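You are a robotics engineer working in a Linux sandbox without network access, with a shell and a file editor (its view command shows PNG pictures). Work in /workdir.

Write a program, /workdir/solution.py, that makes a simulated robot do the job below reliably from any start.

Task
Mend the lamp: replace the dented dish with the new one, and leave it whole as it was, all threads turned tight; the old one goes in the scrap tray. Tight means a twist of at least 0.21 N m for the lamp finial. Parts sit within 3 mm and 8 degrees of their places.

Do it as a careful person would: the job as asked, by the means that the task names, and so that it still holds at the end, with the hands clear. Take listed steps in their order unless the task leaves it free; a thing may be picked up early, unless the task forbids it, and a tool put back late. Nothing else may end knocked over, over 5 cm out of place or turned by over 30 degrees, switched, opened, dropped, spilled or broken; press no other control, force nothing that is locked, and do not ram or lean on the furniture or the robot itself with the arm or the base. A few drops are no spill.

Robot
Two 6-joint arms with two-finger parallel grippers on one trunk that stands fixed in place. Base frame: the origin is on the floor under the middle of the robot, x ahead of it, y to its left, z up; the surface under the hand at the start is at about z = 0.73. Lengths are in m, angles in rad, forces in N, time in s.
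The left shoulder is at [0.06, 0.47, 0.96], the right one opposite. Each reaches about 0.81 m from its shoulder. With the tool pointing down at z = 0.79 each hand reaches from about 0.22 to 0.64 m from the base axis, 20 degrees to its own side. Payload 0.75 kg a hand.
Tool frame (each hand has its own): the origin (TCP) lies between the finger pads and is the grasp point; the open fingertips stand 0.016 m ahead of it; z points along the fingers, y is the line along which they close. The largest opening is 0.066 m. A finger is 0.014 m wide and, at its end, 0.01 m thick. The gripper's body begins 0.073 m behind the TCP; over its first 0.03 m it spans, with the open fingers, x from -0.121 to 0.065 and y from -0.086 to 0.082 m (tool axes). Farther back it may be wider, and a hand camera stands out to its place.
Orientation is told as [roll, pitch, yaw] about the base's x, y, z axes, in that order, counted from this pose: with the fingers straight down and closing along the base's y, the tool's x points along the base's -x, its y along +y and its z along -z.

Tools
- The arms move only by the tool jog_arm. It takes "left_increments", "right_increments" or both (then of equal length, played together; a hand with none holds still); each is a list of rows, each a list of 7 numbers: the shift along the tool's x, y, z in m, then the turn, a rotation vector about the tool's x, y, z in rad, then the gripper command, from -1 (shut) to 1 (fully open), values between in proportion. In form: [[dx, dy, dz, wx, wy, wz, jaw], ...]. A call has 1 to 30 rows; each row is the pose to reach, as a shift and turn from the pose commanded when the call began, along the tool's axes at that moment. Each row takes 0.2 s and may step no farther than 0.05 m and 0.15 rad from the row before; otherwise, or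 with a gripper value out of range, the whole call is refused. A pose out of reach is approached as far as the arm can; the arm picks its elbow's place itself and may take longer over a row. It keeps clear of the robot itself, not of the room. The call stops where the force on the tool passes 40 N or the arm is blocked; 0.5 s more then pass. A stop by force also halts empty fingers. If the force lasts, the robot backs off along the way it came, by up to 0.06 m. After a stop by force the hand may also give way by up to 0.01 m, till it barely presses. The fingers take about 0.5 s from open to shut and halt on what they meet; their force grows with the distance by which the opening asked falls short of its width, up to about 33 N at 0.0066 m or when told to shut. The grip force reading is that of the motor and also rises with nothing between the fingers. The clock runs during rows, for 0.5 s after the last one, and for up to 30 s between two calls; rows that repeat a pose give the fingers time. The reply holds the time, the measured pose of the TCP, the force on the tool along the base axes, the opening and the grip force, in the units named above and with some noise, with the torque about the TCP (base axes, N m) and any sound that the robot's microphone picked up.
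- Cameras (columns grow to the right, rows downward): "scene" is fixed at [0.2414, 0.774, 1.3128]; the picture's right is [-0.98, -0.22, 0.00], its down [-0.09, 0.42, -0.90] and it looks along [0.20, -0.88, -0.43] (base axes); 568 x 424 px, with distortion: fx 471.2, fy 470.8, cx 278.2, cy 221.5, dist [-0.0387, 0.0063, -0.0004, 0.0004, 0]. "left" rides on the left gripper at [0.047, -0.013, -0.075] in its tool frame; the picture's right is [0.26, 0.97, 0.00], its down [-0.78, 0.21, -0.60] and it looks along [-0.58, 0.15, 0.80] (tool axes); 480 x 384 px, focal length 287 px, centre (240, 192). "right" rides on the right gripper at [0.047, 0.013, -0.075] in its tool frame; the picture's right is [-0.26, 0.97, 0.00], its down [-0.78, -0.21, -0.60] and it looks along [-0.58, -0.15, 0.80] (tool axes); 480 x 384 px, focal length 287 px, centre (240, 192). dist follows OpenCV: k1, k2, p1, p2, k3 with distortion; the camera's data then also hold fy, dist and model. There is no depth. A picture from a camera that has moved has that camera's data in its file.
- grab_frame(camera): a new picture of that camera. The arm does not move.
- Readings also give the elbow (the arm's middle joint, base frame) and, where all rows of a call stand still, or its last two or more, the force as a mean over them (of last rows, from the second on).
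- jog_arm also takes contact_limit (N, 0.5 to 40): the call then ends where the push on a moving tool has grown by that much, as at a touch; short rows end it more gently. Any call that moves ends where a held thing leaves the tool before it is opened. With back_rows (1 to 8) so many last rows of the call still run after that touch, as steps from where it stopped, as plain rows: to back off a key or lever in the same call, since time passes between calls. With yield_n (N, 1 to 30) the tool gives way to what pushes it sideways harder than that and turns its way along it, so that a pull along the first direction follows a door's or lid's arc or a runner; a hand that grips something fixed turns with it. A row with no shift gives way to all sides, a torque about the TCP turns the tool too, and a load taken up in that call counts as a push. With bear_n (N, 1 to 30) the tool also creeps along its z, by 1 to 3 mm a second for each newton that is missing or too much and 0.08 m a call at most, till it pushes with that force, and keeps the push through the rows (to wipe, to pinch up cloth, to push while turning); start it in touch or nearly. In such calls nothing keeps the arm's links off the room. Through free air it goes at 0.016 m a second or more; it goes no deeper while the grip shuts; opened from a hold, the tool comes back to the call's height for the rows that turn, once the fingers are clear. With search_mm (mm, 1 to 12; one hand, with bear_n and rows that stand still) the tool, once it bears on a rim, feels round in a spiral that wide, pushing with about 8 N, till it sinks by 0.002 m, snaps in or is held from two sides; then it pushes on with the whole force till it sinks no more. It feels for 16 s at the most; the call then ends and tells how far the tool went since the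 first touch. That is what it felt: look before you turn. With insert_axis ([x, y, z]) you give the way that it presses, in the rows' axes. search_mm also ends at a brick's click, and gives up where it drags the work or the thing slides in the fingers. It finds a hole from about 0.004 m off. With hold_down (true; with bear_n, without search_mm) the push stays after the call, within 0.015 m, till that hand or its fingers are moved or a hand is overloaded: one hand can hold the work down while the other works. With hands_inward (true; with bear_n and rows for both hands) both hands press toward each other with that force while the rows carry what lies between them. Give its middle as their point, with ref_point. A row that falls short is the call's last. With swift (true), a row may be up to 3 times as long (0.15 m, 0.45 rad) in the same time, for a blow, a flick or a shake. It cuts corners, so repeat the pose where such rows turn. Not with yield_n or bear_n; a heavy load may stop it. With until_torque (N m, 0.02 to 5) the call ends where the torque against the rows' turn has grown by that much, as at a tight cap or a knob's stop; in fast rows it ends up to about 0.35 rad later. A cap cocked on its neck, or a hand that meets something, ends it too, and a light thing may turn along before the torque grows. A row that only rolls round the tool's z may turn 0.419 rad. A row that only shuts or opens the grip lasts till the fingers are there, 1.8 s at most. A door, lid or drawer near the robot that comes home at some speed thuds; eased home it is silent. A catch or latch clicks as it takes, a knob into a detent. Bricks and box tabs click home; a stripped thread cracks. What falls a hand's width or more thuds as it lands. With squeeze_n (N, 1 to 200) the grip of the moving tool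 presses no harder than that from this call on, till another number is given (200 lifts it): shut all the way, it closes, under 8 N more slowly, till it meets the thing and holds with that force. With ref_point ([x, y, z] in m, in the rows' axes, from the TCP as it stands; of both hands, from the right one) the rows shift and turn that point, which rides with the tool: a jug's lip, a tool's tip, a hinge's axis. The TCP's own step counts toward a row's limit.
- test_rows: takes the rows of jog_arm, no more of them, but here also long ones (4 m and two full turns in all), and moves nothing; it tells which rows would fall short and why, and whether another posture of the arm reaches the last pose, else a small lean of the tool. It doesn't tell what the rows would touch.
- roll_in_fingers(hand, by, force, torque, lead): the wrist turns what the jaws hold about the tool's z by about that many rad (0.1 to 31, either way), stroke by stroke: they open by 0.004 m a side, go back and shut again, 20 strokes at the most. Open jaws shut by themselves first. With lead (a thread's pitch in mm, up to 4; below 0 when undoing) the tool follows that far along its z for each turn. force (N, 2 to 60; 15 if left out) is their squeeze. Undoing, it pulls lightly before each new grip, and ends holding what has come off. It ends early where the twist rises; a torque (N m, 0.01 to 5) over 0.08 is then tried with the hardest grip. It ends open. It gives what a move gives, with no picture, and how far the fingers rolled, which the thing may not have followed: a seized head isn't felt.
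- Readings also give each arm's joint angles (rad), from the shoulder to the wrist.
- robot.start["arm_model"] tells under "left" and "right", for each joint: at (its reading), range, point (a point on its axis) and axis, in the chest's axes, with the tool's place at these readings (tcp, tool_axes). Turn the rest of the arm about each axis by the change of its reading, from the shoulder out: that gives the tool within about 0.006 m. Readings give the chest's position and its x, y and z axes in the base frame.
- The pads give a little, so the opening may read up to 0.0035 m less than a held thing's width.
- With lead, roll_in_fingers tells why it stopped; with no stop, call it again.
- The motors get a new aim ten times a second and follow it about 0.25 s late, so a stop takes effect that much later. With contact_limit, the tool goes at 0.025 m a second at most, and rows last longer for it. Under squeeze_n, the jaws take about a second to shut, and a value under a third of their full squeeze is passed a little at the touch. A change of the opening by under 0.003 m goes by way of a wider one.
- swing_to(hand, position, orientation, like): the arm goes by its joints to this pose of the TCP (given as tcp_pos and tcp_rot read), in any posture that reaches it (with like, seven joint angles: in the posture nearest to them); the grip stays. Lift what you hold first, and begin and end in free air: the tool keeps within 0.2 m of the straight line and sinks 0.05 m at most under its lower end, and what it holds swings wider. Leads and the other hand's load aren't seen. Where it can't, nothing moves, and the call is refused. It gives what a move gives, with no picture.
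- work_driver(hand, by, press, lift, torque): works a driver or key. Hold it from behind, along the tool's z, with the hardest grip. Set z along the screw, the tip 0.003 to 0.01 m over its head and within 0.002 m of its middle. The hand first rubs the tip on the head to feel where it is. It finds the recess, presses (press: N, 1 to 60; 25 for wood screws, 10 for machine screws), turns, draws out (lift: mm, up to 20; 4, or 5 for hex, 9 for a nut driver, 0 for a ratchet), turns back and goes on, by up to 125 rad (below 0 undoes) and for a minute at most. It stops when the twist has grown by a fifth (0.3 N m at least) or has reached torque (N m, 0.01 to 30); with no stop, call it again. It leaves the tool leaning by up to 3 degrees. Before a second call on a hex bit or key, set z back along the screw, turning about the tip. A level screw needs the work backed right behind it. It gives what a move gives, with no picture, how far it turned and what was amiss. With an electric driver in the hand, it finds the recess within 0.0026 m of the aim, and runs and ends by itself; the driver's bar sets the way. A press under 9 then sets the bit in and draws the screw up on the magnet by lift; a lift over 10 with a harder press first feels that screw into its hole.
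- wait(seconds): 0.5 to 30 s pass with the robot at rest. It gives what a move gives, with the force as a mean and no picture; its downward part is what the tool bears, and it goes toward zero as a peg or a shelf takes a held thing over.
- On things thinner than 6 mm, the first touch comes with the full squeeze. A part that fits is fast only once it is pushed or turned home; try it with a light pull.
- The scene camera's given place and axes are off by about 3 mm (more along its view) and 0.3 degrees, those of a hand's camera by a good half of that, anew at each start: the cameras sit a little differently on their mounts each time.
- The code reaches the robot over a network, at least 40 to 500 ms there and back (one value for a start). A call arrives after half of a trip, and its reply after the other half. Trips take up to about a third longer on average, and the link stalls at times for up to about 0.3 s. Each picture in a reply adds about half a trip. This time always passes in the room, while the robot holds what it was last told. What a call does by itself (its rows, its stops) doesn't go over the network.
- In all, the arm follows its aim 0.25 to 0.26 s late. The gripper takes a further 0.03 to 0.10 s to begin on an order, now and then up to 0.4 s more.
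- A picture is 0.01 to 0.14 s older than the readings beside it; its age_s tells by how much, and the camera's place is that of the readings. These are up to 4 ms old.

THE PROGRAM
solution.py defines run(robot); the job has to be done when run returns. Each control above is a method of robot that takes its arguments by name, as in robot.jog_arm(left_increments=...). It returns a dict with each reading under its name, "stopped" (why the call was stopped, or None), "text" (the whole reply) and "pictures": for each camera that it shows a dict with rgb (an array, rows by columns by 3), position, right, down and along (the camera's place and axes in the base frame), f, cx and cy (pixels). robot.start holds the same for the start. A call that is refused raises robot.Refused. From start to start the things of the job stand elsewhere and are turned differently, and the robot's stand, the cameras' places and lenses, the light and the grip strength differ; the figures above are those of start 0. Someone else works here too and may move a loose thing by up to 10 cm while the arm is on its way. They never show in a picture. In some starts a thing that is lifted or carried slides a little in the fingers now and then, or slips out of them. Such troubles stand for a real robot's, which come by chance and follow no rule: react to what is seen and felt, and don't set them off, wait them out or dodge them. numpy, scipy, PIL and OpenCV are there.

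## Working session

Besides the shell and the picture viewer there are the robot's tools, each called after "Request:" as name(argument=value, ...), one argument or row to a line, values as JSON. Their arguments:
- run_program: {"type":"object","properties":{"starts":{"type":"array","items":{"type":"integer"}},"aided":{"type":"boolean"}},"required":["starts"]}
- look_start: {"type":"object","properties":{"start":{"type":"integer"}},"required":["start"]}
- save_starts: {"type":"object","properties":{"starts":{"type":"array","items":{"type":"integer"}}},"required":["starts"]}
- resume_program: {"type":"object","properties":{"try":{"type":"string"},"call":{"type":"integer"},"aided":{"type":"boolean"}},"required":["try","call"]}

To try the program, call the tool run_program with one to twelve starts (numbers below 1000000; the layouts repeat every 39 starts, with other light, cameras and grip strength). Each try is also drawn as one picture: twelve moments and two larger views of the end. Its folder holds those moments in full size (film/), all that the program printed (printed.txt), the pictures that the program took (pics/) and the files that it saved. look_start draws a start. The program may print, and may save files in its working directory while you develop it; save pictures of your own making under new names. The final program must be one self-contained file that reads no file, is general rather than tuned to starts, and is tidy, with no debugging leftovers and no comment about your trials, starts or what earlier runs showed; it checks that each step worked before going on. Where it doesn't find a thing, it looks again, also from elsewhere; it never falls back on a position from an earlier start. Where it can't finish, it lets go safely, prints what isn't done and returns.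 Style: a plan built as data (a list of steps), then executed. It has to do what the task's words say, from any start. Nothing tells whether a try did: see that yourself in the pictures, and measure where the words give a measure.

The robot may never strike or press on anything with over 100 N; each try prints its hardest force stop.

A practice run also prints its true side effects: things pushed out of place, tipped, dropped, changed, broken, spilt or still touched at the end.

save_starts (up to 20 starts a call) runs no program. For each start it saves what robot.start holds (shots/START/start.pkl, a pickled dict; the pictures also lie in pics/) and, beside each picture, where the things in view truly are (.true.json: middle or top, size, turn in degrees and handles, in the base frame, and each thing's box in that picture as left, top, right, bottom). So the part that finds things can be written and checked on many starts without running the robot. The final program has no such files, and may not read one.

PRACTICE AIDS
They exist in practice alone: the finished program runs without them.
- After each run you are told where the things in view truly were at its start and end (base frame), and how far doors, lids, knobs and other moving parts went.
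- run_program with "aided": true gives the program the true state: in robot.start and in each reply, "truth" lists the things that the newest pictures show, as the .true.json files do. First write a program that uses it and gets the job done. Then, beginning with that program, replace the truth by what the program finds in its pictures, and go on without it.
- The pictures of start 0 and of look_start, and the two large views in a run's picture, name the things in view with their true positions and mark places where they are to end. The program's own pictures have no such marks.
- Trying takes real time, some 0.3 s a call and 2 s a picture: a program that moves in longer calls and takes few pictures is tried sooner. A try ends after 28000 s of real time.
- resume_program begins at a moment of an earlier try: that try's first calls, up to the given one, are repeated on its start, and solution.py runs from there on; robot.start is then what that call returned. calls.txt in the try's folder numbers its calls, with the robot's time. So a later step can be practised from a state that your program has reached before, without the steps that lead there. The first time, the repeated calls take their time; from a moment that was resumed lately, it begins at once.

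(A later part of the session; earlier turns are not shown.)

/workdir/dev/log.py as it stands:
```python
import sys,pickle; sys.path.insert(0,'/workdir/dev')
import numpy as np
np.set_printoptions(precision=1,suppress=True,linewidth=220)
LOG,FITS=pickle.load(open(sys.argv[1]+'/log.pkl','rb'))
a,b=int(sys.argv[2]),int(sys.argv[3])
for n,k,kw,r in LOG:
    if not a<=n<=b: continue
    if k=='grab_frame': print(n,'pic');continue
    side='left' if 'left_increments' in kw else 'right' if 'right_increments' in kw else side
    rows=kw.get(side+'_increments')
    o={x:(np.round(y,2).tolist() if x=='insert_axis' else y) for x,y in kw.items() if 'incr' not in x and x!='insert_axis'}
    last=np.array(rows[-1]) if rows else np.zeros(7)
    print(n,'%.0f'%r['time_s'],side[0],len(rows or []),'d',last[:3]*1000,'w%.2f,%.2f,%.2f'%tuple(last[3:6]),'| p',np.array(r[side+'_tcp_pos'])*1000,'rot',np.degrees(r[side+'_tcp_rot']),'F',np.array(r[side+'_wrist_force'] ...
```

Request:
run_program(
  starts=[0,3],
  aided=true,
)

```text
start 0: the program ran to its end; ended at 900 s after 366 calls; force stops 0; side effects: none; picture: runs/021_start0/film.png
truly, at the start (base frame, m): lamp foot middle [0.403, -0.126, 0.847], turned -45.0 degrees; long stem middle [0.403, -0.126, 0.818], turned -45.0 degrees; dish middle [0.57, -0.162, 0.765], turned -94.0 degrees; short stem middle [0.403, -0.126, 0.905], turned -45.0 degrees; lotus collar middle [0.403, -0.126, 0.932], turned -45.0 degrees; lamp finial middle [0.403, -0.126, 0.967], turned -45.0 degrees; dented dish middle [0.403, -0.126, 0.867], turned -45.0 degrees; scrap tray top [0.512, 0.16, 0.749], turned -90.0 degrees; red work board middle [0.499, -0.115, 0.737], turned -90.0 degrees; scrap tray middle [0.512,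 0.16, 0.757], turned -90.0 degrees
truly, at the end (base frame, m): lamp foot middle [0.412, -0.116, 0.847], turned -69.0 degrees; long stem middle [0.412, -0.115, 0.818], turned -69.0 degrees; dish middle [0.412, -0.115, 0.867], turned -70.0 degrees; short stem middle [0.412, -0.115, 0.905], turned -70.0 degrees; lotus collar middle [0.412, -0.115, 0.932], turned -59.0 degrees; lamp finial middle [0.412, -0.116, 0.967], turned -15.0 degrees; dented dish middle [0.511, 0.155, 0.769], turned -113.0 degrees; scrap tray top [0.512, 0.161, 0.749], turned -90.0 degrees
ollar 0.77 278 d [ 3.9 -0.2 -0. ] [-0.2 -0.8 -0.2] 0.5s
249   648  seen r lamp [ 410.3 -124.   744.1] err [ 4.3  1.  -1.4] E [2.5 2.2 0. ]
251   653   fit finial 0.66 297 d [-0.1 -0.2 -0.5] [-0.3 -0.3  0. ] 0.8s
251   653   fit finial 0.66 297 d [-0.1 -0.2 -0.6] [-0.2 -0.3 -0. ] 0.3s
251   653   fit foot+foot+longs+dented+short+collar 0.70 316 d [-0.1 -0.2  0.2] [0.  0.1 0.4] 0.5s
251   653  seen r lamp [ 410.6 -124.2  744.3] err [ 4.6  0.8 -1.2] E [2.5 2.1 0. ]
252   673 TEXT ['the right tool went since the first touch: [0.0002, -0.0052, 0.0002]']
257   683   fit foot+foot+longs+dented+short+collar+finial 0.68 679 d [ 2.4 -1.1  0. ] [-0.  -0.  -2.6] 0.8s
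257   683  seen r lamp [ 412.8 -125.2  744.4] err [ 3.8  0.8 -1.1] E [2.5 2.2 0. ]
269   709   fit foot+foot+longs+dented+short+collar+finial 0.70 678 d [ 0.7  0.5 -0. ] [ 0.   0.1 -0.2] 1.4s
269   709  seen r lamp [ 413.7 -125.   744.4] err [ 4.7  1.  -1.1] E [2.4 2.1 0. ]
277   729   fit foot+foot+longs+dented+short+collar+finial 0.68 702 d [-0.2  2.2  0.2] [-0.  -0.  -2.3] 0.9s
277   729  seen r lamp [ 413.6 -122.7  744.6] err [ 4.6  0.3 -0.9] E [2.5 2.1 0. ]
287   753   fit foot+foot+longs+dented+short+collar+finial 0.70 683 d [ 1.1  2.7 -0.1] [ 0.  -0.1 -2.9] 1.1s
287   753  seen r lamp [ 414.4 -120.1  744.5] err [ 4.4  0.9 -1. ] E [2.4 2.2 0. ]
296   775   fit foot+foot+longs+dented+short+collar+finial 0.69 689 d [ 0.5  2.2 -0. ] [-0.  -0.  -2.8] 0.9s
296   775  seen r lamp [ 414.9 -117.8  744.5] err [ 4.9  1.2 -1. ] E [2.4 2.2 0. ]
306   796   fit foot+foot+longs+dented+short+collar+finial 0.68 707 d [-0.   2.1  0.1] [-0.   0.  -2.1] 1.2s
306   796  seen r lamp [ 414.9 -115.7  744.6] err [ 3.9  1.3 -0.9] E [2.5 2.2 0. ]
310   809 STOP stopped in row 15 (right hand): the torque grew by the amount asked; the commanded pose is now the measured on
312   813 ===== tighten the finial
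315   823   fit foot+foot+longs+dented+short+collar+finial 0.64 440 d [ 0.6  2.7 -0.6] [ -0.1  -0.1 -10.4] 0.8s
315   823  seen r lamp [ 415.1 -112.6  744. ] err [ 3.1  0.4 -1.5] E [2.5 2.3 0. ]
317   827   fit foot+foot+longs+dented+short+collar+finial 0.63 701 d [ 0.7 -0.5  0.4] [ 0.  -0.2  0.8] 1.0s
317   827  seen r lamp [ 415.  -113.4  744.5] err [ 3.  -0.4 -1. ] E [2.5 2.5 0. ]
322   836   fit foot+foot+longs+dented+short+collar+finial 0.67 676 d [ 0.3 -0.2 -0.2] [ 0.  0. -0.] 0.9s
322   836  seen r lamp [ 415.4 -113.7  744.3] err [ 3.4 -0.7 -1.2] E [2.4 2.5 0. ]
365   895 ===== take the hands away
The lamp is mended.

start 3: the program ran to its end; ended at 427 s after 185 calls; force stops 0; side effects: none; picture: runs/021_start3/film.png
truly, at the start (base frame, m): lamp foot middle [0.359, -0.101, 0.847], turned -91.0 degrees; long stem middle [0.359, -0.101, 0.818], turned -91.0 degrees; dish middle [0.398, -0.337, 0.765], turned -44.0 degrees; short stem middle [0.359, -0.101, 0.905], turned -91.0 degrees; lotus collar middle [0.359, -0.101, 0.932], turned -91.0 degrees; lamp finial middle [0.359, -0.101, 0.967], turned -91.0 degrees; dented dish middle [0.359, -0.101, 0.867], turned -91.0 degrees; scrap tray top [0.417, 0.249, 0.749], turned -90.0 degrees; red work board middle [0.402, -0.026, 0.737], turned -90.0 degrees; scrap tray middle [0.417, 0.249, 0.757], turned -90.0 degrees
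truly, at the end (base frame, m): lamp foot middle [0.362, -0.101, 0.847], turned -88.0 degrees; long stem middle [0.362, -0.101, 0.818], turned -88.0 degrees; dish middle [0.398, -0.337, 0.765], turned -43.0 degrees; short stem middle [0.281, -0.284, 0.763], turned -153.0 degrees; lotus collar middle [0.284, 0.052, 0.754], turned -7.0 degrees; lamp finial middle [0.527, -0.21, 0.771], turned -146.0 degrees; dented dish middle [0.362, -0.101, 0.867], turned -88.0 degrees; scrap tray middle [0.417, 0.249, 0.757], turned -90.0 degrees
4 d [-0.6  0.9 -0.1] [ 0.2  0.3 -0.4] 1.8s
Could not lay the dented dish in the tray: the dented dish is not between the fingers
143   327 ===== lay the dented dish in the tray
150   344   fit tray 0.80 169 d [2.9 0.3 0.7] [ 0.1 -1.  -0. ] 0.4s
150   344  seen l tray [409.7 249.9 744. ] err [-7.3  0.9 -1. ] E [-1.   1.9  0. ]
152   350   fit foot+foot+longs+dented 0.52 313 d [-4.5  0.2 -0.7] [-0.   1.1 -0. ] 0.8s
152   350  seen l lamp [ 360.5 -100.2  742.2] err [-1.5  0.8 -3.3] E [-1.   0.9 -0. ]
155   354   fit foot+foot+longs+dented 0.44 491 d [-0.5  0.2  0.3] [-0.   0.2 -0.6] 1.1s
155   354   fit foot+foot+longs+dented 0.44 491 d [-0.6  0.2  0.4] [-0.   0.2 -0.6] 1.0s
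155   354   fit foot+foot+longs+dented 0.44 491 d [-0.6  0.3  0.4] [-0.   0.2 -0.6] 1.7s
Could not lay the dented dish in the tray: the dented dish is not between the fingers
155   354 ===== lay the dented dish in the tray
162   372   fit tray 0.81 165 d [3.4 0.2 1. ] [ 0.1 -1.   0. ] 0.4s
162   372  seen l tray [409.9 249.6 744.1] err [-7.1  0.6 -0.9] E [-1.1  1.9  0. ]
164   377   fit foot+foot+longs+dented 0.54 314 d [-4.2 -0.4 -0.2] [-0.1  1.1  0. ] 0.6s
164   377  seen l lamp [ 360.6 -100.2  742.3] err [-1.4  0.8 -3.2] E [-1.   0.8 -0. ]
167   382   fit foot+foot+longs+dented 0.44 505 d [ 0.   0.2 -0.2] [ 0.   0.1 -0.4] 1.0s
167   382   fit foot+foot+longs+dented 0.44 503 d [ 0.   0.2 -0.2] [ 0.1  0.1 -0.4] 1.1s
167   382   fit foot+foot+longs+dented 0.44 505 d [ 0.   0.2 -0.2] [ 0.   0.1 -0.4] 2.0s
Could not lay the dented dish in the tray: the dented dish is not between the fingers
167   382 ===== lay the dented dish in the tray
174   400   fit tray 0.81 168 d [3.1 0.3 0.9] [-0.  -1.1  0. ] 0.4s
174   400  seen l tray [409.6 250.1 744.1] err [-7.4  1.1 -0.9] E [-1.   1.9  0. ]
176   405   fit foot+foot+longs+dented 0.51 317 d [-4.7  0.1 -0.4] [ 0.   1.1 -0. ] 0.8s
176   405  seen l lamp [ 360.4 -100.1  742.4] err [-1.6  0.9 -3.1] E [-1.   0.8 -0. ]
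179   410   fit foot+foot+longs+dented 0.44 495 d [-0.3  0.3  0.1] [ 0.1  0.2 -0.5] 1.2s
179   410   fit foot+foot+longs+dented 0.44 496 d [-0.3  0.3  0.1] [ 0.2  0.3 -0.5] 0.9s
179   410   fit foot+foot+longs+dented 0.44 495 d [-0.3  0.4  0.1] [ 0.2  0.2 -0.4] 1.5s
Could not lay the dented dish in the tray: the dented dish is not between the fingers
179   410 ===== let go
Not done: lay the dented dish in the tray; put on the new dish; put on the short stem; put on the collar; screw on the finial; tighten the finial; take the hands away
```

View /workdir/runs/021_start0/film.png

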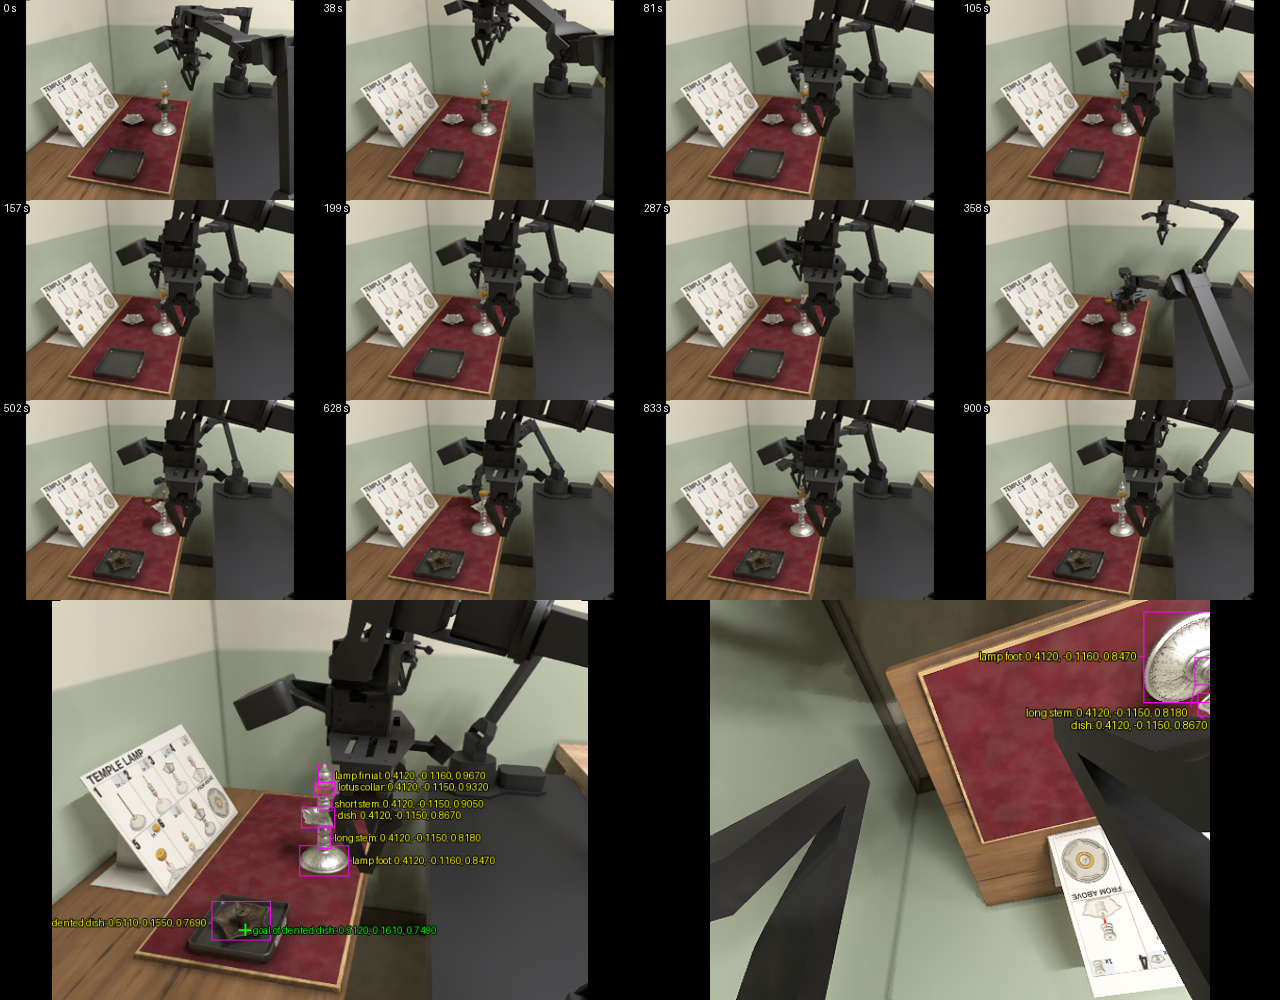

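```bash
cd /workdir; python dev/log.py runs/021_start0 249 366
```

```text
249 pic
250 653 r 7 d [-1.2 -4.3 35. ] w-0.00,0.01,-0.00 | p [ 409.7 -123.8  975.1] rot [   3.7    1.4 -158. ] F [ 1.3  0.5 -1.7] Tz 0.05 w 28.0  
251 pic
252 673 r 3 d [0. 0. 0.] w0.00,0.00,0.00 | p [ 409.6 -128.9  970.8] rot [   2.5    2.1 -157.3] F [0.  3.5 0. ] Tz 0.04 w 28.0 {'bear_n': 3, 'search_mm': 5} 
253 677 r 15 d [0. 0. 0.] w0.00,0.00,5.51 | p [ 411.9 -129.4  968.9] rot [   3.4    0.1 -112.5] F [2.7 6.1 6.1] Tz -0.01 w 28.0 {'until_torque': 0.12, 'bear_n': 3} 
254 678 r 1 d [ 0.1  0.  -2.1] w0.00,0.00,0.00 | p [ 411.9 -129.4  968.9] rot [   3.4    0.1 -112.6] F [2.3 6.2 3.1] Tz 0.08 w 28.0  
255 679 r 1 d [0. 0. 0.] w0.00,0.00,0.00 | p [ 418.  -138.6  967.7] rot [   3.8   -0.6 -113.9] F [2.1 1.3 2.1] Tz 0.02 w 65.9  
256 683 r 15 d [0. 0. 0.] w0.00,0.00,-5.52 | p [ 417.  -139.   966.7] rot [   3.1    1.9 -158.3] F [2.  1.7 1.9] Tz -0.01 w 65.9  
257 pic
258 686 r 5 d [  0.6 -14.5   0.3] w-0.00,-0.01,-0.00 | p [ 411.9 -124.9  962.2] rot [   3.4    0.7 -158.1] F [1.9 2.6 1. ] Tz -0.01 w 65.9  
259 688 r 5 d [ 0.8  0.9 -3.2] w0.00,0.01,-0.00 | p [ 413.7 -126.   963.1] rot [   3.3    1.  -157.6] F [6.4 6.6 1.1] Tz -0.05 w 65.9  
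260 690 r 5 d [-0.5 -0.9 -2.5] w0.00,0.00,0.00 | p [ 412.6 -126.2  965.2] rot [   3.1    0.8 -158.1] F [ 3.   1.8 -0.8] Tz -0.04 w 65.9  
261 692 r 5 d [ 0.6 -0.8 -0.3] w-0.00,0.01,-0.01 | p [ 414.2 -125.1  965.3] rot [   3.1    1.4 -157.7] F [4.7 5.3 1.6] Tz -0.04 w 65.9  
262 694 r 5 d [-1.3 -0.4 -0.3] w-0.00,-0.01,0.00 | p [ 411.7 -124.8  965.6] rot [   3.2    1.  -157.6] F [-0.4  0.3 -0.9] Tz -0.02 w 65.9  
263 696 r 5 d [0.9 0.8 0.2] w0.00,0.00,0.00 | p [ 412.3 -125.2  965.8] rot [   3.1    1.  -157.9] F [1.4 2.6 0.1] Tz 0.03 w 65.9  
264 698 r 1 d [0. 0. 0.] w0.00,0.00,0.00 | p [ 412.4 -125.2  966. ] rot [   3.1    1.1 -157.9] F [ 2.1  2.7 -0.3] Tz -0.02 w 28.2 {'squeeze_n': 20} 
265 703 r 15 d [0. 0. 0.] w0.00,0.00,5.50 | p [ 412.8 -125.3  964.8] rot [   3.2   -0.7 -112.4] F [ 2.4  1.7 11.3] Tz 0.03 w 28.2 {'until_torque': 0.12, 'bear_n': 3} 
266 704 r 1 d [ 0.1  0.  -7.3] w0.00,0.00,0.00 | p [ 412.4 -125.4  964.8] rot [   3.2   -0.9 -112.5] F [-4.1 -4.5 -0.2] Tz 0.08 w 28.2  
267 705 r 1 d [0. 0. 0.] w0.00,0.00,0.00 | p [ 411.9 -125.8  965.2] rot [   3.1   -1.1 -112.9] F [-6.  -5.3 -2.5] Tz 0.01 w 66.0  
268 709 r 15 d [0. 0. 0.] w0.00,0.00,-5.50 | p [ 411.7 -125.7  965.4] rot [   2.9    1.4 -158.4] F [-4.1 -4.1 -1.5] Tz -0.01 w 66.0  
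269 pic
270 712 r 5 d [ 1.5 -0.4  0.8] w-0.00,-0.00,-0.00 | p [ 412.9 -124.5  964.1] rot [   3.     0.8 -157.7] F [-0.9  0.8  0.3] Tz 0.03 w 66.0  
271 714 r 5 d [ 0.6  0.8 -0.5] w-0.00,0.00,0.00 | p [ 414.6 -125.   963.5] rot [   3.3    1.4 -157.9] F [2.7 3.7 0.9] Tz 0.02 w 66.0  
272 716 r 5 d [-0.8 -0.3 -1.2] w0.00,-0.01,-0.00 | p [ 413.2 -125.1  965.9] rot [   3.     0.7 -157.9] F [0.6 0.9 0.5] Tz -0.03 w 66.0  
273 719 r 1 d [0. 0. 0.] w0.00,0.00,0.00 | p [ 414.3 -124.6  965.1] rot [   3.     1.1 -157.9] F [-0.6 -1.1 -0.4] Tz 0.00 w 28.3 {'squeeze_n': 20} 
274 724 r 15 d [0. 0. 0.] w0.00,0.00,5.50 | p [ 412.7 -121.8  964.1] rot [   2.9   -0.6 -112.1] F [0.8 2.8 1.4] Tz 0.05 w 28.3 {'until_torque': 0.12, 'bear_n': 3} 
275 725 r 1 d [0. 0. 0.] w0.00,0.00,0.00 | p [ 413.8 -123.4  963.9] rot [   3.    -0.8 -112.8] F [-1.4 -1.2  0.4] Tz 0.04 w 65.9  
276 729 r 15 d [0. 0. 0.] w0.00,0.00,-5.50 | p [ 414.2 -124.9  962.4] rot [   2.8    1.4 -158.2] F [ 0.1 -1.1  0.9] Tz -0.02 w 65.9  
277 pic
278 733 r 5 d [-0.4 -2.3 -1.3] w-0.01,-0.01,-0.00 | p [ 413.4 -123.8  958.2] rot [   3.5    0.6 -158.1] F [3.9 3.3 0. ] Tz 0.01 w 65.9  
279 735 r 5 d [ 0.6 -0.6 -5.7] w0.01,0.01,-0.00 | p [ 412.9 -122.   962.8] rot [   3.     0.6 -157.7] F [ 1.2  0.8 -2.7] Tz -0.01 w 65.9  
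280 736 r 5 d [ 0.3  1.  -1. ] w-0.00,0.01,0.00 | p [ 414.5 -122.8  964.1] rot [   3.2    1.2 -158.1] F [6.  6.7 3. ] Tz -0.02 w 65.9  
281 738 r 5 d [-0.9 -0.4  0.1] w0.00,-0.00,-0.01 | p [ 412.9 -123.3  964.3] rot [   2.9    1.2 -157.8] F [ 0.1 -0.2 -1.6] Tz 0.02 w 65.9  
282 740 r 5 d [ 0.8 -0.3  0.3] w-0.00,-0.00,0.00 | p [ 413.7 -123.7  965.4] rot [   3.3    1.2 -157.8] F [-2.8 -2.1 -2.4] Tz 0.03 w 65.9  
283 743 r 1 d [0. 0. 0.] w0.00,0.00,0.00 | p [ 413.3 -122.4  967.4] rot [   3.1    1.2 -157.8] F [0.4 0.9 1.7] Tz -0.02 w 28.0 {'squeeze_n': 20} 
284 748 r 15 d [0. 0. 0.] w0.00,0.00,5.50 | p [ 413.3 -120.2  966.4] rot [   3.4   -0.3 -112.1] F [-3.8 -4.8  0.3] Tz 0.05 w 27.9 {'until_torque': 0.12, 'bear_n': 3} 
285 749 r 1 d [0. 0. 0.] w0.00,0.00,0.00 | p [ 413.5 -120.7  966.2] rot [   3.5   -0.5 -112.5] F [-2.3 -2.5  0.7] Tz -0.02 w 66.0  
286 753 r 15 d [0. 0. 0.] w0.00,0.00,-5.49 | p [ 412.9 -121.8  965.2] rot [   2.9    1.8 -158.5] F [-3.3 -3.4 -0.6] Tz 0.00 w 66.0  
287 pic
288 756 r 5 d [ 1.2 -1.4  2.3] w-0.00,-0.01,-0.00 | p [ 414.2 -120.   958.2] rot [   3.2    0.7 -158. ] F [1.9 3.5 1.1] Tz 0.03 w 66.0  
289 758 r 5 d [ 0.2  0.5 -4.8] w0.00,0.01,-0.00 | p [ 414.4 -120.6  960.1] rot [   3.3    0.9 -157.7] F [ 2.8  3.8 -0.2] Tz -0.03 w 66.0  
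290 760 r 5 d [ 0.2 -0.3 -2.9] w0.00,0.00,0.00 | p [ 413.7 -119.4  963.3] rot [   2.8    1.1 -157.9] F [5.6 4.8 1.2] Tz -0.03 w 66.0  
291 762 r 1 d [0. 0. 0.] w0.00,0.00,0.00 | p [ 414.3 -120.1  963.7] rot [   2.9    1.2 -157.9] F [5.4 7.  2.3] Tz -0.02 w 28.3 {'squeeze_n': 20} 
292 768 r 15 d [0. 0. 0.] w0.00,0.00,5.50 | p [ 413.8 -117.3  962.5] rot [   3.2   -0.1 -112. ] F [ 4.5  6.7 11.3] Tz 0.00 w 28.3 {'until_torque': 0.12, 'bear_n': 3} 
293 770 r 1 d [ 0.2  0.  -7.3] w0.00,0.00,0.00 | p [ 413.3 -118.4  962.9] rot [   3.1   -0.6 -112.5] F [-6.9 -5.3  0.3] Tz 0.07 w 28.3  
294 771 r 1 d [0. 0. 0.] w0.00,0.00,0.00 | p [ 413.5 -118.9  963. ] rot [   3.1   -0.7 -112.8] F [-2.5 -2.2 -1.8] Tz 0.05 w 65.8  
295 775 r 15 d [0. 0. 0.] w0.00,0.00,-5.50 | p [ 413.5 -121.   963.1] rot [   2.8    1.4 -158.4] F [-4.9 -4.8 -2.7] Tz 0.00 w 65.8  
296 pic
297 778 r 5 d [ 1.5 -2.6  1.1] w-0.01,-0.00,-0.00 | p [ 416.  -118.1  959. ] rot [   3.1    1.2 -158.1] F [7.2 6.7 1.7] Tz 0.00 w 65.8  
298 780 r 5 d [-0.9 -0.5 -3.2] w-0.00,-0.00,-0.00 | p [ 413.4 -118.3  961.7] rot [   3.3    0.6 -157.9] F [-0.4 -0.4 -0.3] Tz 0.02 w 65.8  
299 782 r 5 d [ 1.6  0.1 -0.4] w0.00,0.01,-0.00 | p [ 415.6 -116.5  961.2] rot [   3.     1.4 -157.4] F [6.8 6.4 1.7] Tz 0.00 w 65.8  
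300 784 r 5 d [-1.2  1.  -0.9] w-0.00,-0.00,0.01 | p [ 414.6 -117.8  962. ] rot [   3.2    1.1 -158.1] F [5.1 5.5 1.4] Tz 0.03 w 65.8  
301 786 r 1 d [0. 0. 0.] w0.00,0.00,0.00 | p [ 414.8 -117.8  962. ] rot [   3.1    1.2 -158.1] F [-0.5 -0.5  0.5] Tz 0.00 w 27.8 {'squeeze_n': 20} 
302 790 r 15 d [0. 0. 0.] w0.00,0.00,5.49 | p [ 414.1 -114.8  960.9] rot [   3.4   -0.7 -112.1] F [3.1 4.1 4.4] Tz 0.05 w 27.8 {'until_torque': 0.12, 'bear_n': 3} 
303 791 r 1 d [ 0.   0.  -0.4] w0.00,0.00,0.00 | p [ 414.  -114.9  960.9] rot [   3.4   -0.7 -112.3] F [3.5 4.9 4.8] Tz 0.02 w 27.8  
304 793 r 1 d [0. 0. 0.] w0.00,0.00,0.00 | p [ 415.2 -116.4  960.7] rot [   3.4   -0.7 -112.5] F [2.7 3.4 1.5] Tz 0.02 w 66.1  
305 796 r 15 d [0. 0. 0.] w0.00,0.00,-5.49 | p [ 414.3 -117.4  959.1] rot [   3.     1.6 -158.4] F [-1.5 -1.9 -0.4] Tz 0.05 w 66.1  
306 pic
307 800 r 5 d [ 0.6 -1.6 -2.1] w-0.00,-0.01,-0.00 | p [ 413.9 -117.1  960.7] rot [   3.1    0.9 -157.9] F [-6.6 -7.3 -2.6] Tz 0.00 w 66.1  
308 802 r 5 d [ 1.5 -0.9 -0.7] w-0.00,0.00,-0.00 | p [ 415.3 -115.6  960.2] rot [   3.1    1.  -157.9] F [-1.9 -3.1 -1. ] Tz -0.03 w 66.1  
309 804 r 1 d [0. 0. 0.] w0.00,0.00,0.00 | p [ 415.3 -115.3  960.7] rot [   3.1    1.1 -157.9] F [0.7 1.2 0.2] Tz 0.00 w 28.0 {'squeeze_n': 20} 
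310 809 r 15 d [0. 0. 0.] w0.00,0.00,5.50 | p [ 415.3 -111.1  959.2] rot [   3.3   -0.9 -103.6] F [2.8 3.8 2. ] Tz -0.15 w 28.1 {'until_torque': 0.12, 'bear_n': 3} stopped in row 15 (right hand): the torque grew by
311 810 r 1 d [0. 0. 0.] w0.00,0.00,0.00 | p [ 415.2 -111.1  959.2] rot [   3.3   -1.  -102.2] F [0.7 0.  0.6] Tz 0.00 w 65.6  
312 813 r 10 d [ -2.6   3.6 -76.8] w0.00,-0.00,-0.00 | p [ 413.9 -111.8 1035.3] rot [   3.1   -1.2 -101.8] F [4.5 3.5 3.3] Tz -0.02 w 65.6  
313 820 r 26 d [ -3.5   6.  -59.6] w-0.04,-0.01,-2.18 | p [ 414.8 -114.2 1096.6] rot [-2.2 -4.2 23.3] F [-8.  -8.2 -7.8] Tz 0.02 w 65.6  
314 823 r 11 d [ 5.5  1.2 53.9] w-0.00,0.05,-0.38 | p [ 415.9 -116.3 1038.7] rot [-3.   0.  44.9] F [9.3 8.6 4.5] Tz -0.04 w 65.6  
315 pic
316 827 r 10 d [-1.9  7.8 78.6] w0.01,0.00,-0.00 | p [ 412.9 -112.9  961.6] rot [-3.6 -0.1 44.8] F [2.  2.6 1.1] Tz -0.03 w 65.6  
317 pic
318 831 r 5 d [-0.9 -1.3  1.6] w-0.00,0.00,-0.00 | p [ 414.5 -112.   960.8] rot [-3.3 -0.1 45.3] F [-2.5 -2.7 -1.8] Tz -0.02 w 65.6  
319 833 r 5 d [ 0.6 -1.3  0.4] w0.00,0.00,0.01 | p [ 416.8 -115.   960. ] rot [-3.7  0.1 44.8] F [-1.6 -1.7 -1.6] Tz 0.01 w 65.6  
320 835 r 5 d [ 0.1  2.4 -0.6] w-0.00,-0.00,-0.00 | p [ 414.2 -112.7  959.9] rot [-3.3  0.1 44.8] F [-3.  -2.8 -2.2] Tz 0.02 w 65.6  
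321 836 r 2 d [0. 0. 0.] w0.00,0.00,-0.70 | p [ 414.  -113.1  960.1] rot [-2.4  2.3 84.5] F [ 0.1  0.8 -0.1] Tz -0.02 w 65.6  
322 pic
323 839 r 1 d [0. 0. 0.] w0.00,0.00,0.00 | p [ 414.9 -112.4  960.1] rot [-2.6  2.1 85.1] F [-4.5 -4.3  0.3] Tz 0.01 w 28.1 {'squeeze_n': 60} 
324 840 r 3 d [0. 0. 0.] w0.00,0.00,0.00 | p [ 415.1 -112.4  959.9] rot [-3.   1.6 85. ] F [ 3.4  3.3 13.3] Tz -0.02 w 28.1 {'bear_n': 10} 
325 841 r 1 d [0. 0. 0.] w0.00,0.00,0.10 | p [ 415.  -112.   959.7] rot [-3.3  1.1 81.4] F [1.9 0.5 9.1] Tz 0.25 w 28.1 {'bear_n': 10} 
326 842 r 1 d [0. 0. 0.] w0.00,0.00,0.10 | p [ 415.1 -111.7  959.6] rot [-3.5  0.6 76.2] F [1.1 0.7 9.6] Tz 0.33 w 27.9 {'bear_n': 10} 
327 844 r 0 d [0. 0. 0.] w0.00,0.00,0.00 | p [ 415.2 -111.7  959.5] rot [-3.5  0.6 75.8] F [ 2.7  0.8 11.8] Tz 0.25 w 27.9 {'seconds': 0.5} 
328 845 r 0 d [0. 0. 0.] w0.00,0.00,0.00 | p [ 415.2 -111.7  959.5] rot [-3.5  0.6 75.6] F [ 2.6  1.1 11.9] Tz 0.26 w 27.9 {'seconds': 0.5} 
329 846 r 0 d [0. 0. 0.] w0.00,0.00,0.00 | p [ 415.2 -111.7  959.5] rot [-3.5  0.6 75.4] F [ 1.7  0.7 11.6] Tz 0.18 w 27.9 {'seconds': 0.5} 
330 848 r 1 d [0. 0. 0.] w0.00,0.00,0.10 | p [ 415.5 -111.3  959.2] rot [-3.6  0.1 70.5] F [ 0.9  0.5 11.2] Tz 0.36 w 27.8 {'bear_n': 10} 
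331 849 r 0 d [0. 0. 0.] w0.00,0.00,0.00 | p [ 415.5 -111.3  959.2] rot [-3.6  0.1 70. ] F [-3.4 -3.7  7.8] Tz 0.27 w 27.8 {'seconds': 0.5} 
332 850 r 0 d [0. 0. 0.] w0.00,0.00,0.00 | p [ 415.5 -111.3  959.2] rot [-3.6  0.1 69.8] F [-3.  -4.4  8.3] Tz 0.28 w 27.8 {'seconds': 0.5} 
333 852 r 0 d [0. 0. 0.] w0.00,0.00,0.00 | p [ 415.6 -111.3  959.2] rot [-3.7  0.1 69.5] F [-4.  -3.3  9. ] Tz 0.19 w 27.8 {'seconds': 0.5} 
334 853 r 1 d [0. 0. 0.] w0.00,0.00,0.10 | p [ 416.  -110.9  958.8] rot [-3.7 -0.3 64.6] F [-0.8 -0.2  9.4] Tz 0.33 w 28.0 {'bear_n': 10} 
335 854 r 0 d [0. 0. 0.] w0.00,0.00,0.00 | p [ 416.1 -110.9  958.7] rot [-3.7 -0.3 64.1] F [ 2.9  2.3 13.3] Tz 0.23 w 27.9 {'seconds': 0.5} 
336 856 r 0 d [0. 0. 0.] w0.00,0.00,0.00 | p [ 416.1 -110.9  958.7] rot [-3.7 -0.4 63.9] F [ 2.3  2.7 12.4] Tz 0.25 w 27.9 {'seconds': 0.5} 
337 857 r 0 d [0. 0. 0.] w0.00,0.00,0.00 | p [ 416.1 -110.9  958.7] rot [-3.6 -0.4 63.7] F [ 2.4  1.8 11.9] Tz 0.19 w 27.9 {'seconds': 0.5} 
338 858 r 1 d [0. 0. 0.] w0.00,0.00,0.10 | p [ 416.2 -111.   958.3] rot [-3.6 -0.8 58.6] F [ 3.3  2.6 12.5] Tz 0.29 w 28.1 {'bear_n': 10} 
339 859 r 0 d [0. 0. 0.] w0.00,0.00,0.00 | p [ 416.2 -111.   958.3] rot [-3.6 -0.8 58.3] F [ 3.3  3.6 12.3] Tz 0.27 w 27.9 {'seconds': 0.5} 
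340 861 r 0 d [0. 0. 0.] w0.00,0.00,0.00 | p [ 416.2 -111.1  958.3] rot [-3.6 -0.9 58.1] F [ 3.4  2.7 12.3] Tz 0.24 w 27.9 {'seconds': 0.5} 
341 862 r 0 d [0. 0. 0.] w0.00,0.00,0.00 | p [ 416.2 -111.1  958.3] rot [-3.6 -0.9 57.9] F [ 2.5  2.5 12. ] Tz 0.18 w 27.9 {'seconds': 0.5} 
342 863 r 1 d [0. 0. 0.] w0.00,0.00,0.10 | p [ 416.3 -111.2  957.9] rot [-3.6 -1.2 52.7] F [-0.9 -1.9  6.7] Tz 0.31 w 27.9 {'bear_n': 10} 
343 865 r 0 d [0. 0. 0.] w0.00,0.00,0.00 | p [ 416.4 -111.2  957.9] rot [-3.6 -1.2 52.4] F [-1.5 -1.3  8.8] Tz 0.28 w 27.8 {'seconds': 0.5} 
344 866 r 0 d [0. 0. 0.] w0.00,0.00,0.00 | p [ 416.4 -111.2  957.9] rot [-3.6 -1.2 52.2] F [-1.8 -2.6  9.8] Tz 0.22 w 27.8 {'seconds': 0.5} 
345 867 r 0 d [0. 0. 0.] w0.00,0.00,0.00 | p [ 416.4 -111.2  957.9] rot [-3.6 -1.2 52.1] F [-2.5 -1.7  8.8] Tz 0.22 w 27.8 {'seconds': 0.5} 
346 868 r 1 d [0. 0. 0.] w0.00,0.00,0.10 | p [ 416.5 -111.2  957.1] rot [-3.5 -1.6 47.5] F [ 4.4  3.6 15. ] Tz 0.34 w 28.1 {'bear_n': 10} 
347 870 r 0 d [0. 0. 0.] w0.00,0.00,0.00 | p [ 416.6 -111.2  957.1] rot [-3.5 -1.6 47.2] F [ 3.7  3.3 14.3] Tz 0.27 w 27.9 {'seconds': 0.5} 
348 871 r 0 d [0. 0. 0.] w0.00,0.00,0.00 | p [ 416.6 -111.2  957.1] rot [-3.5 -1.7 46.9] F [ 2.7  3.2 14.2] Tz 0.27 w 27.9 {'seconds': 0.5} 
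349 872 r 0 d [0. 0. 0.] w0.00,0.00,0.00 | p [ 416.6 -111.2  957.1] rot [-3.5 -1.7 46.7] F [ 2.6  2.8 14.7] Tz 0.23 w 27.9 {'seconds': 0.5} 
350 874 r 1 d [0. 0. 0.] w0.00,0.00,0.10 | p [ 416.6 -111.5  956.6] rot [-3.3 -2.  42. ] F [ 4.4  3.  12.8] Tz 0.33 w 28.0 {'bear_n': 10} 
351 875 r 0 d [0. 0. 0.] w0.00,0.00,0.00 | p [ 416.5 -111.5  956.7] rot [-3.4 -2.  41.5] F [-3.6 -4.8  7.8] Tz 0.33 w 27.9 {'seconds': 0.5} 
352 876 r 0 d [0. 0. 0.] w0.00,0.00,0.00 | p [ 416.6 -111.5  956.7] rot [-3.3 -2.  41.3] F [-4.  -3.1  7.2] Tz 0.26 w 27.9 {'seconds': 0.5} 
353 878 r 0 d [0. 0. 0.] w0.00,0.00,0.00 | p [ 416.6 -111.5  956.7] rot [-3.3 -1.9 41.1] F [-4.  -4.3  8.1] Tz 0.20 w 27.9 {'seconds': 0.5} 
354 879 r 1 d [0. 0. 0.] w0.00,0.00,0.10 | p [ 417.2 -111.3  956. ] rot [-3.1 -2.4 35.4] F [ 1.6  1.5 11.9] Tz 0.21 w 28.2 {'bear_n': 10} 
355 880 r 1 d [0. 0. 0.] w0.00,0.00,0.10 | p [ 417.3 -111.6  955.6] rot [-2.8 -2.6 30. ] F [ 2.1  1.  10.9] Tz 0.29 w 28.1 {'bear_n': 10} 
356 882 r 0 d [0. 0. 0.] w0.00,0.00,0.00 | p [ 417.3 -111.6  955.6] rot [-2.8 -2.6 29.9] F [-1.1 -1.  10.6] Tz 0.32 w 28.1 {'seconds': 0.5} 
357 883 r 0 d [0. 0. 0.] w0.00,0.00,0.00 | p [ 417.3 -111.6  955.6] rot [-2.8 -2.6 29.7] F [ 1.  -0.4 10.8] Tz 0.29 w 28.1 {'seconds': 0.5} 
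358 884 r 0 d [0. 0. 0.] w0.00,0.00,0.00 | p [ 417.3 -111.6  955.6] rot [-2.8 -2.6 29.6] F [ 0.7 -0.3 11. ] Tz 0.22 w 28.1 {'seconds': 0.5} 
359 885 r 1 d [0. 0. 0.] w0.00,0.00,0.10 | p [ 418.2 -111.5  955.5] rot [-2.6 -3.3 25.5] F [ 3.3  3.9 13.4] Tz 0.50 w 28.1 {'bear_n': 10} 
360 887 r 0 d [0. 0. 0.] w0.00,0.00,0.00 | p [ 418.2 -111.5  955.6] rot [-2.6 -3.3 24.8] F [ 3.   2.3 13.3] Tz 0.40 w 28.1 {'seconds': 0.5} 
361 888 r 0 d [0. 0. 0.] w0.00,0.00,0.00 | p [ 418.2 -111.5  955.6] rot [-2.6 -3.4 24.6] F [ 2.7  1.9 13.3] Tz 0.38 w 28.1 {'seconds': 0.5} 
362 890 r 0 d [0. 0. 0.] w0.00,0.00,0.00 | p [ 418.2 -111.6  955.6] rot [-2.6 -3.4 24.5] F [ 3.2  1.8 13.4] Tz 0.32 w 28.1 {'seconds': 0.5} 
363 891 r 1 d [-0.4  0.1 -9.4] w0.00,0.00,0.00 | p [ 417.9 -113.9  955.7] rot [-2.9 -2.5 22.1] F [-3.6 -5.7  1.3] Tz 0.02 w 28.1  
364 892 r 1 d [0. 0. 0.] w0.00,0.00,0.00 | p [ 415.2 -112.2  955.8] rot [-2.7 -2.2 22.3] F [-3.7 -3.5  0. ] Tz 0.03 w 65.9  
365 895 r 10 d [ -1.8  -4.3 -76.8] w0.00,0.00,-0.00 | p [ 415.2 -112.2 1025.4] rot [-3.1 -1.1 22.3] F [7.7 7.7 3.8] Tz -0.07 w 65.9  
366 900 r 19 d [ 247.7 -233.2  -85. ] w0.01,0.00,0.39 | p [ 268.1 -420.8 1118.7] rot [-2.3 -2.5  0. ] F [-1.1 -1.  -1. ] Tz 0.02 w 65.9  
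```

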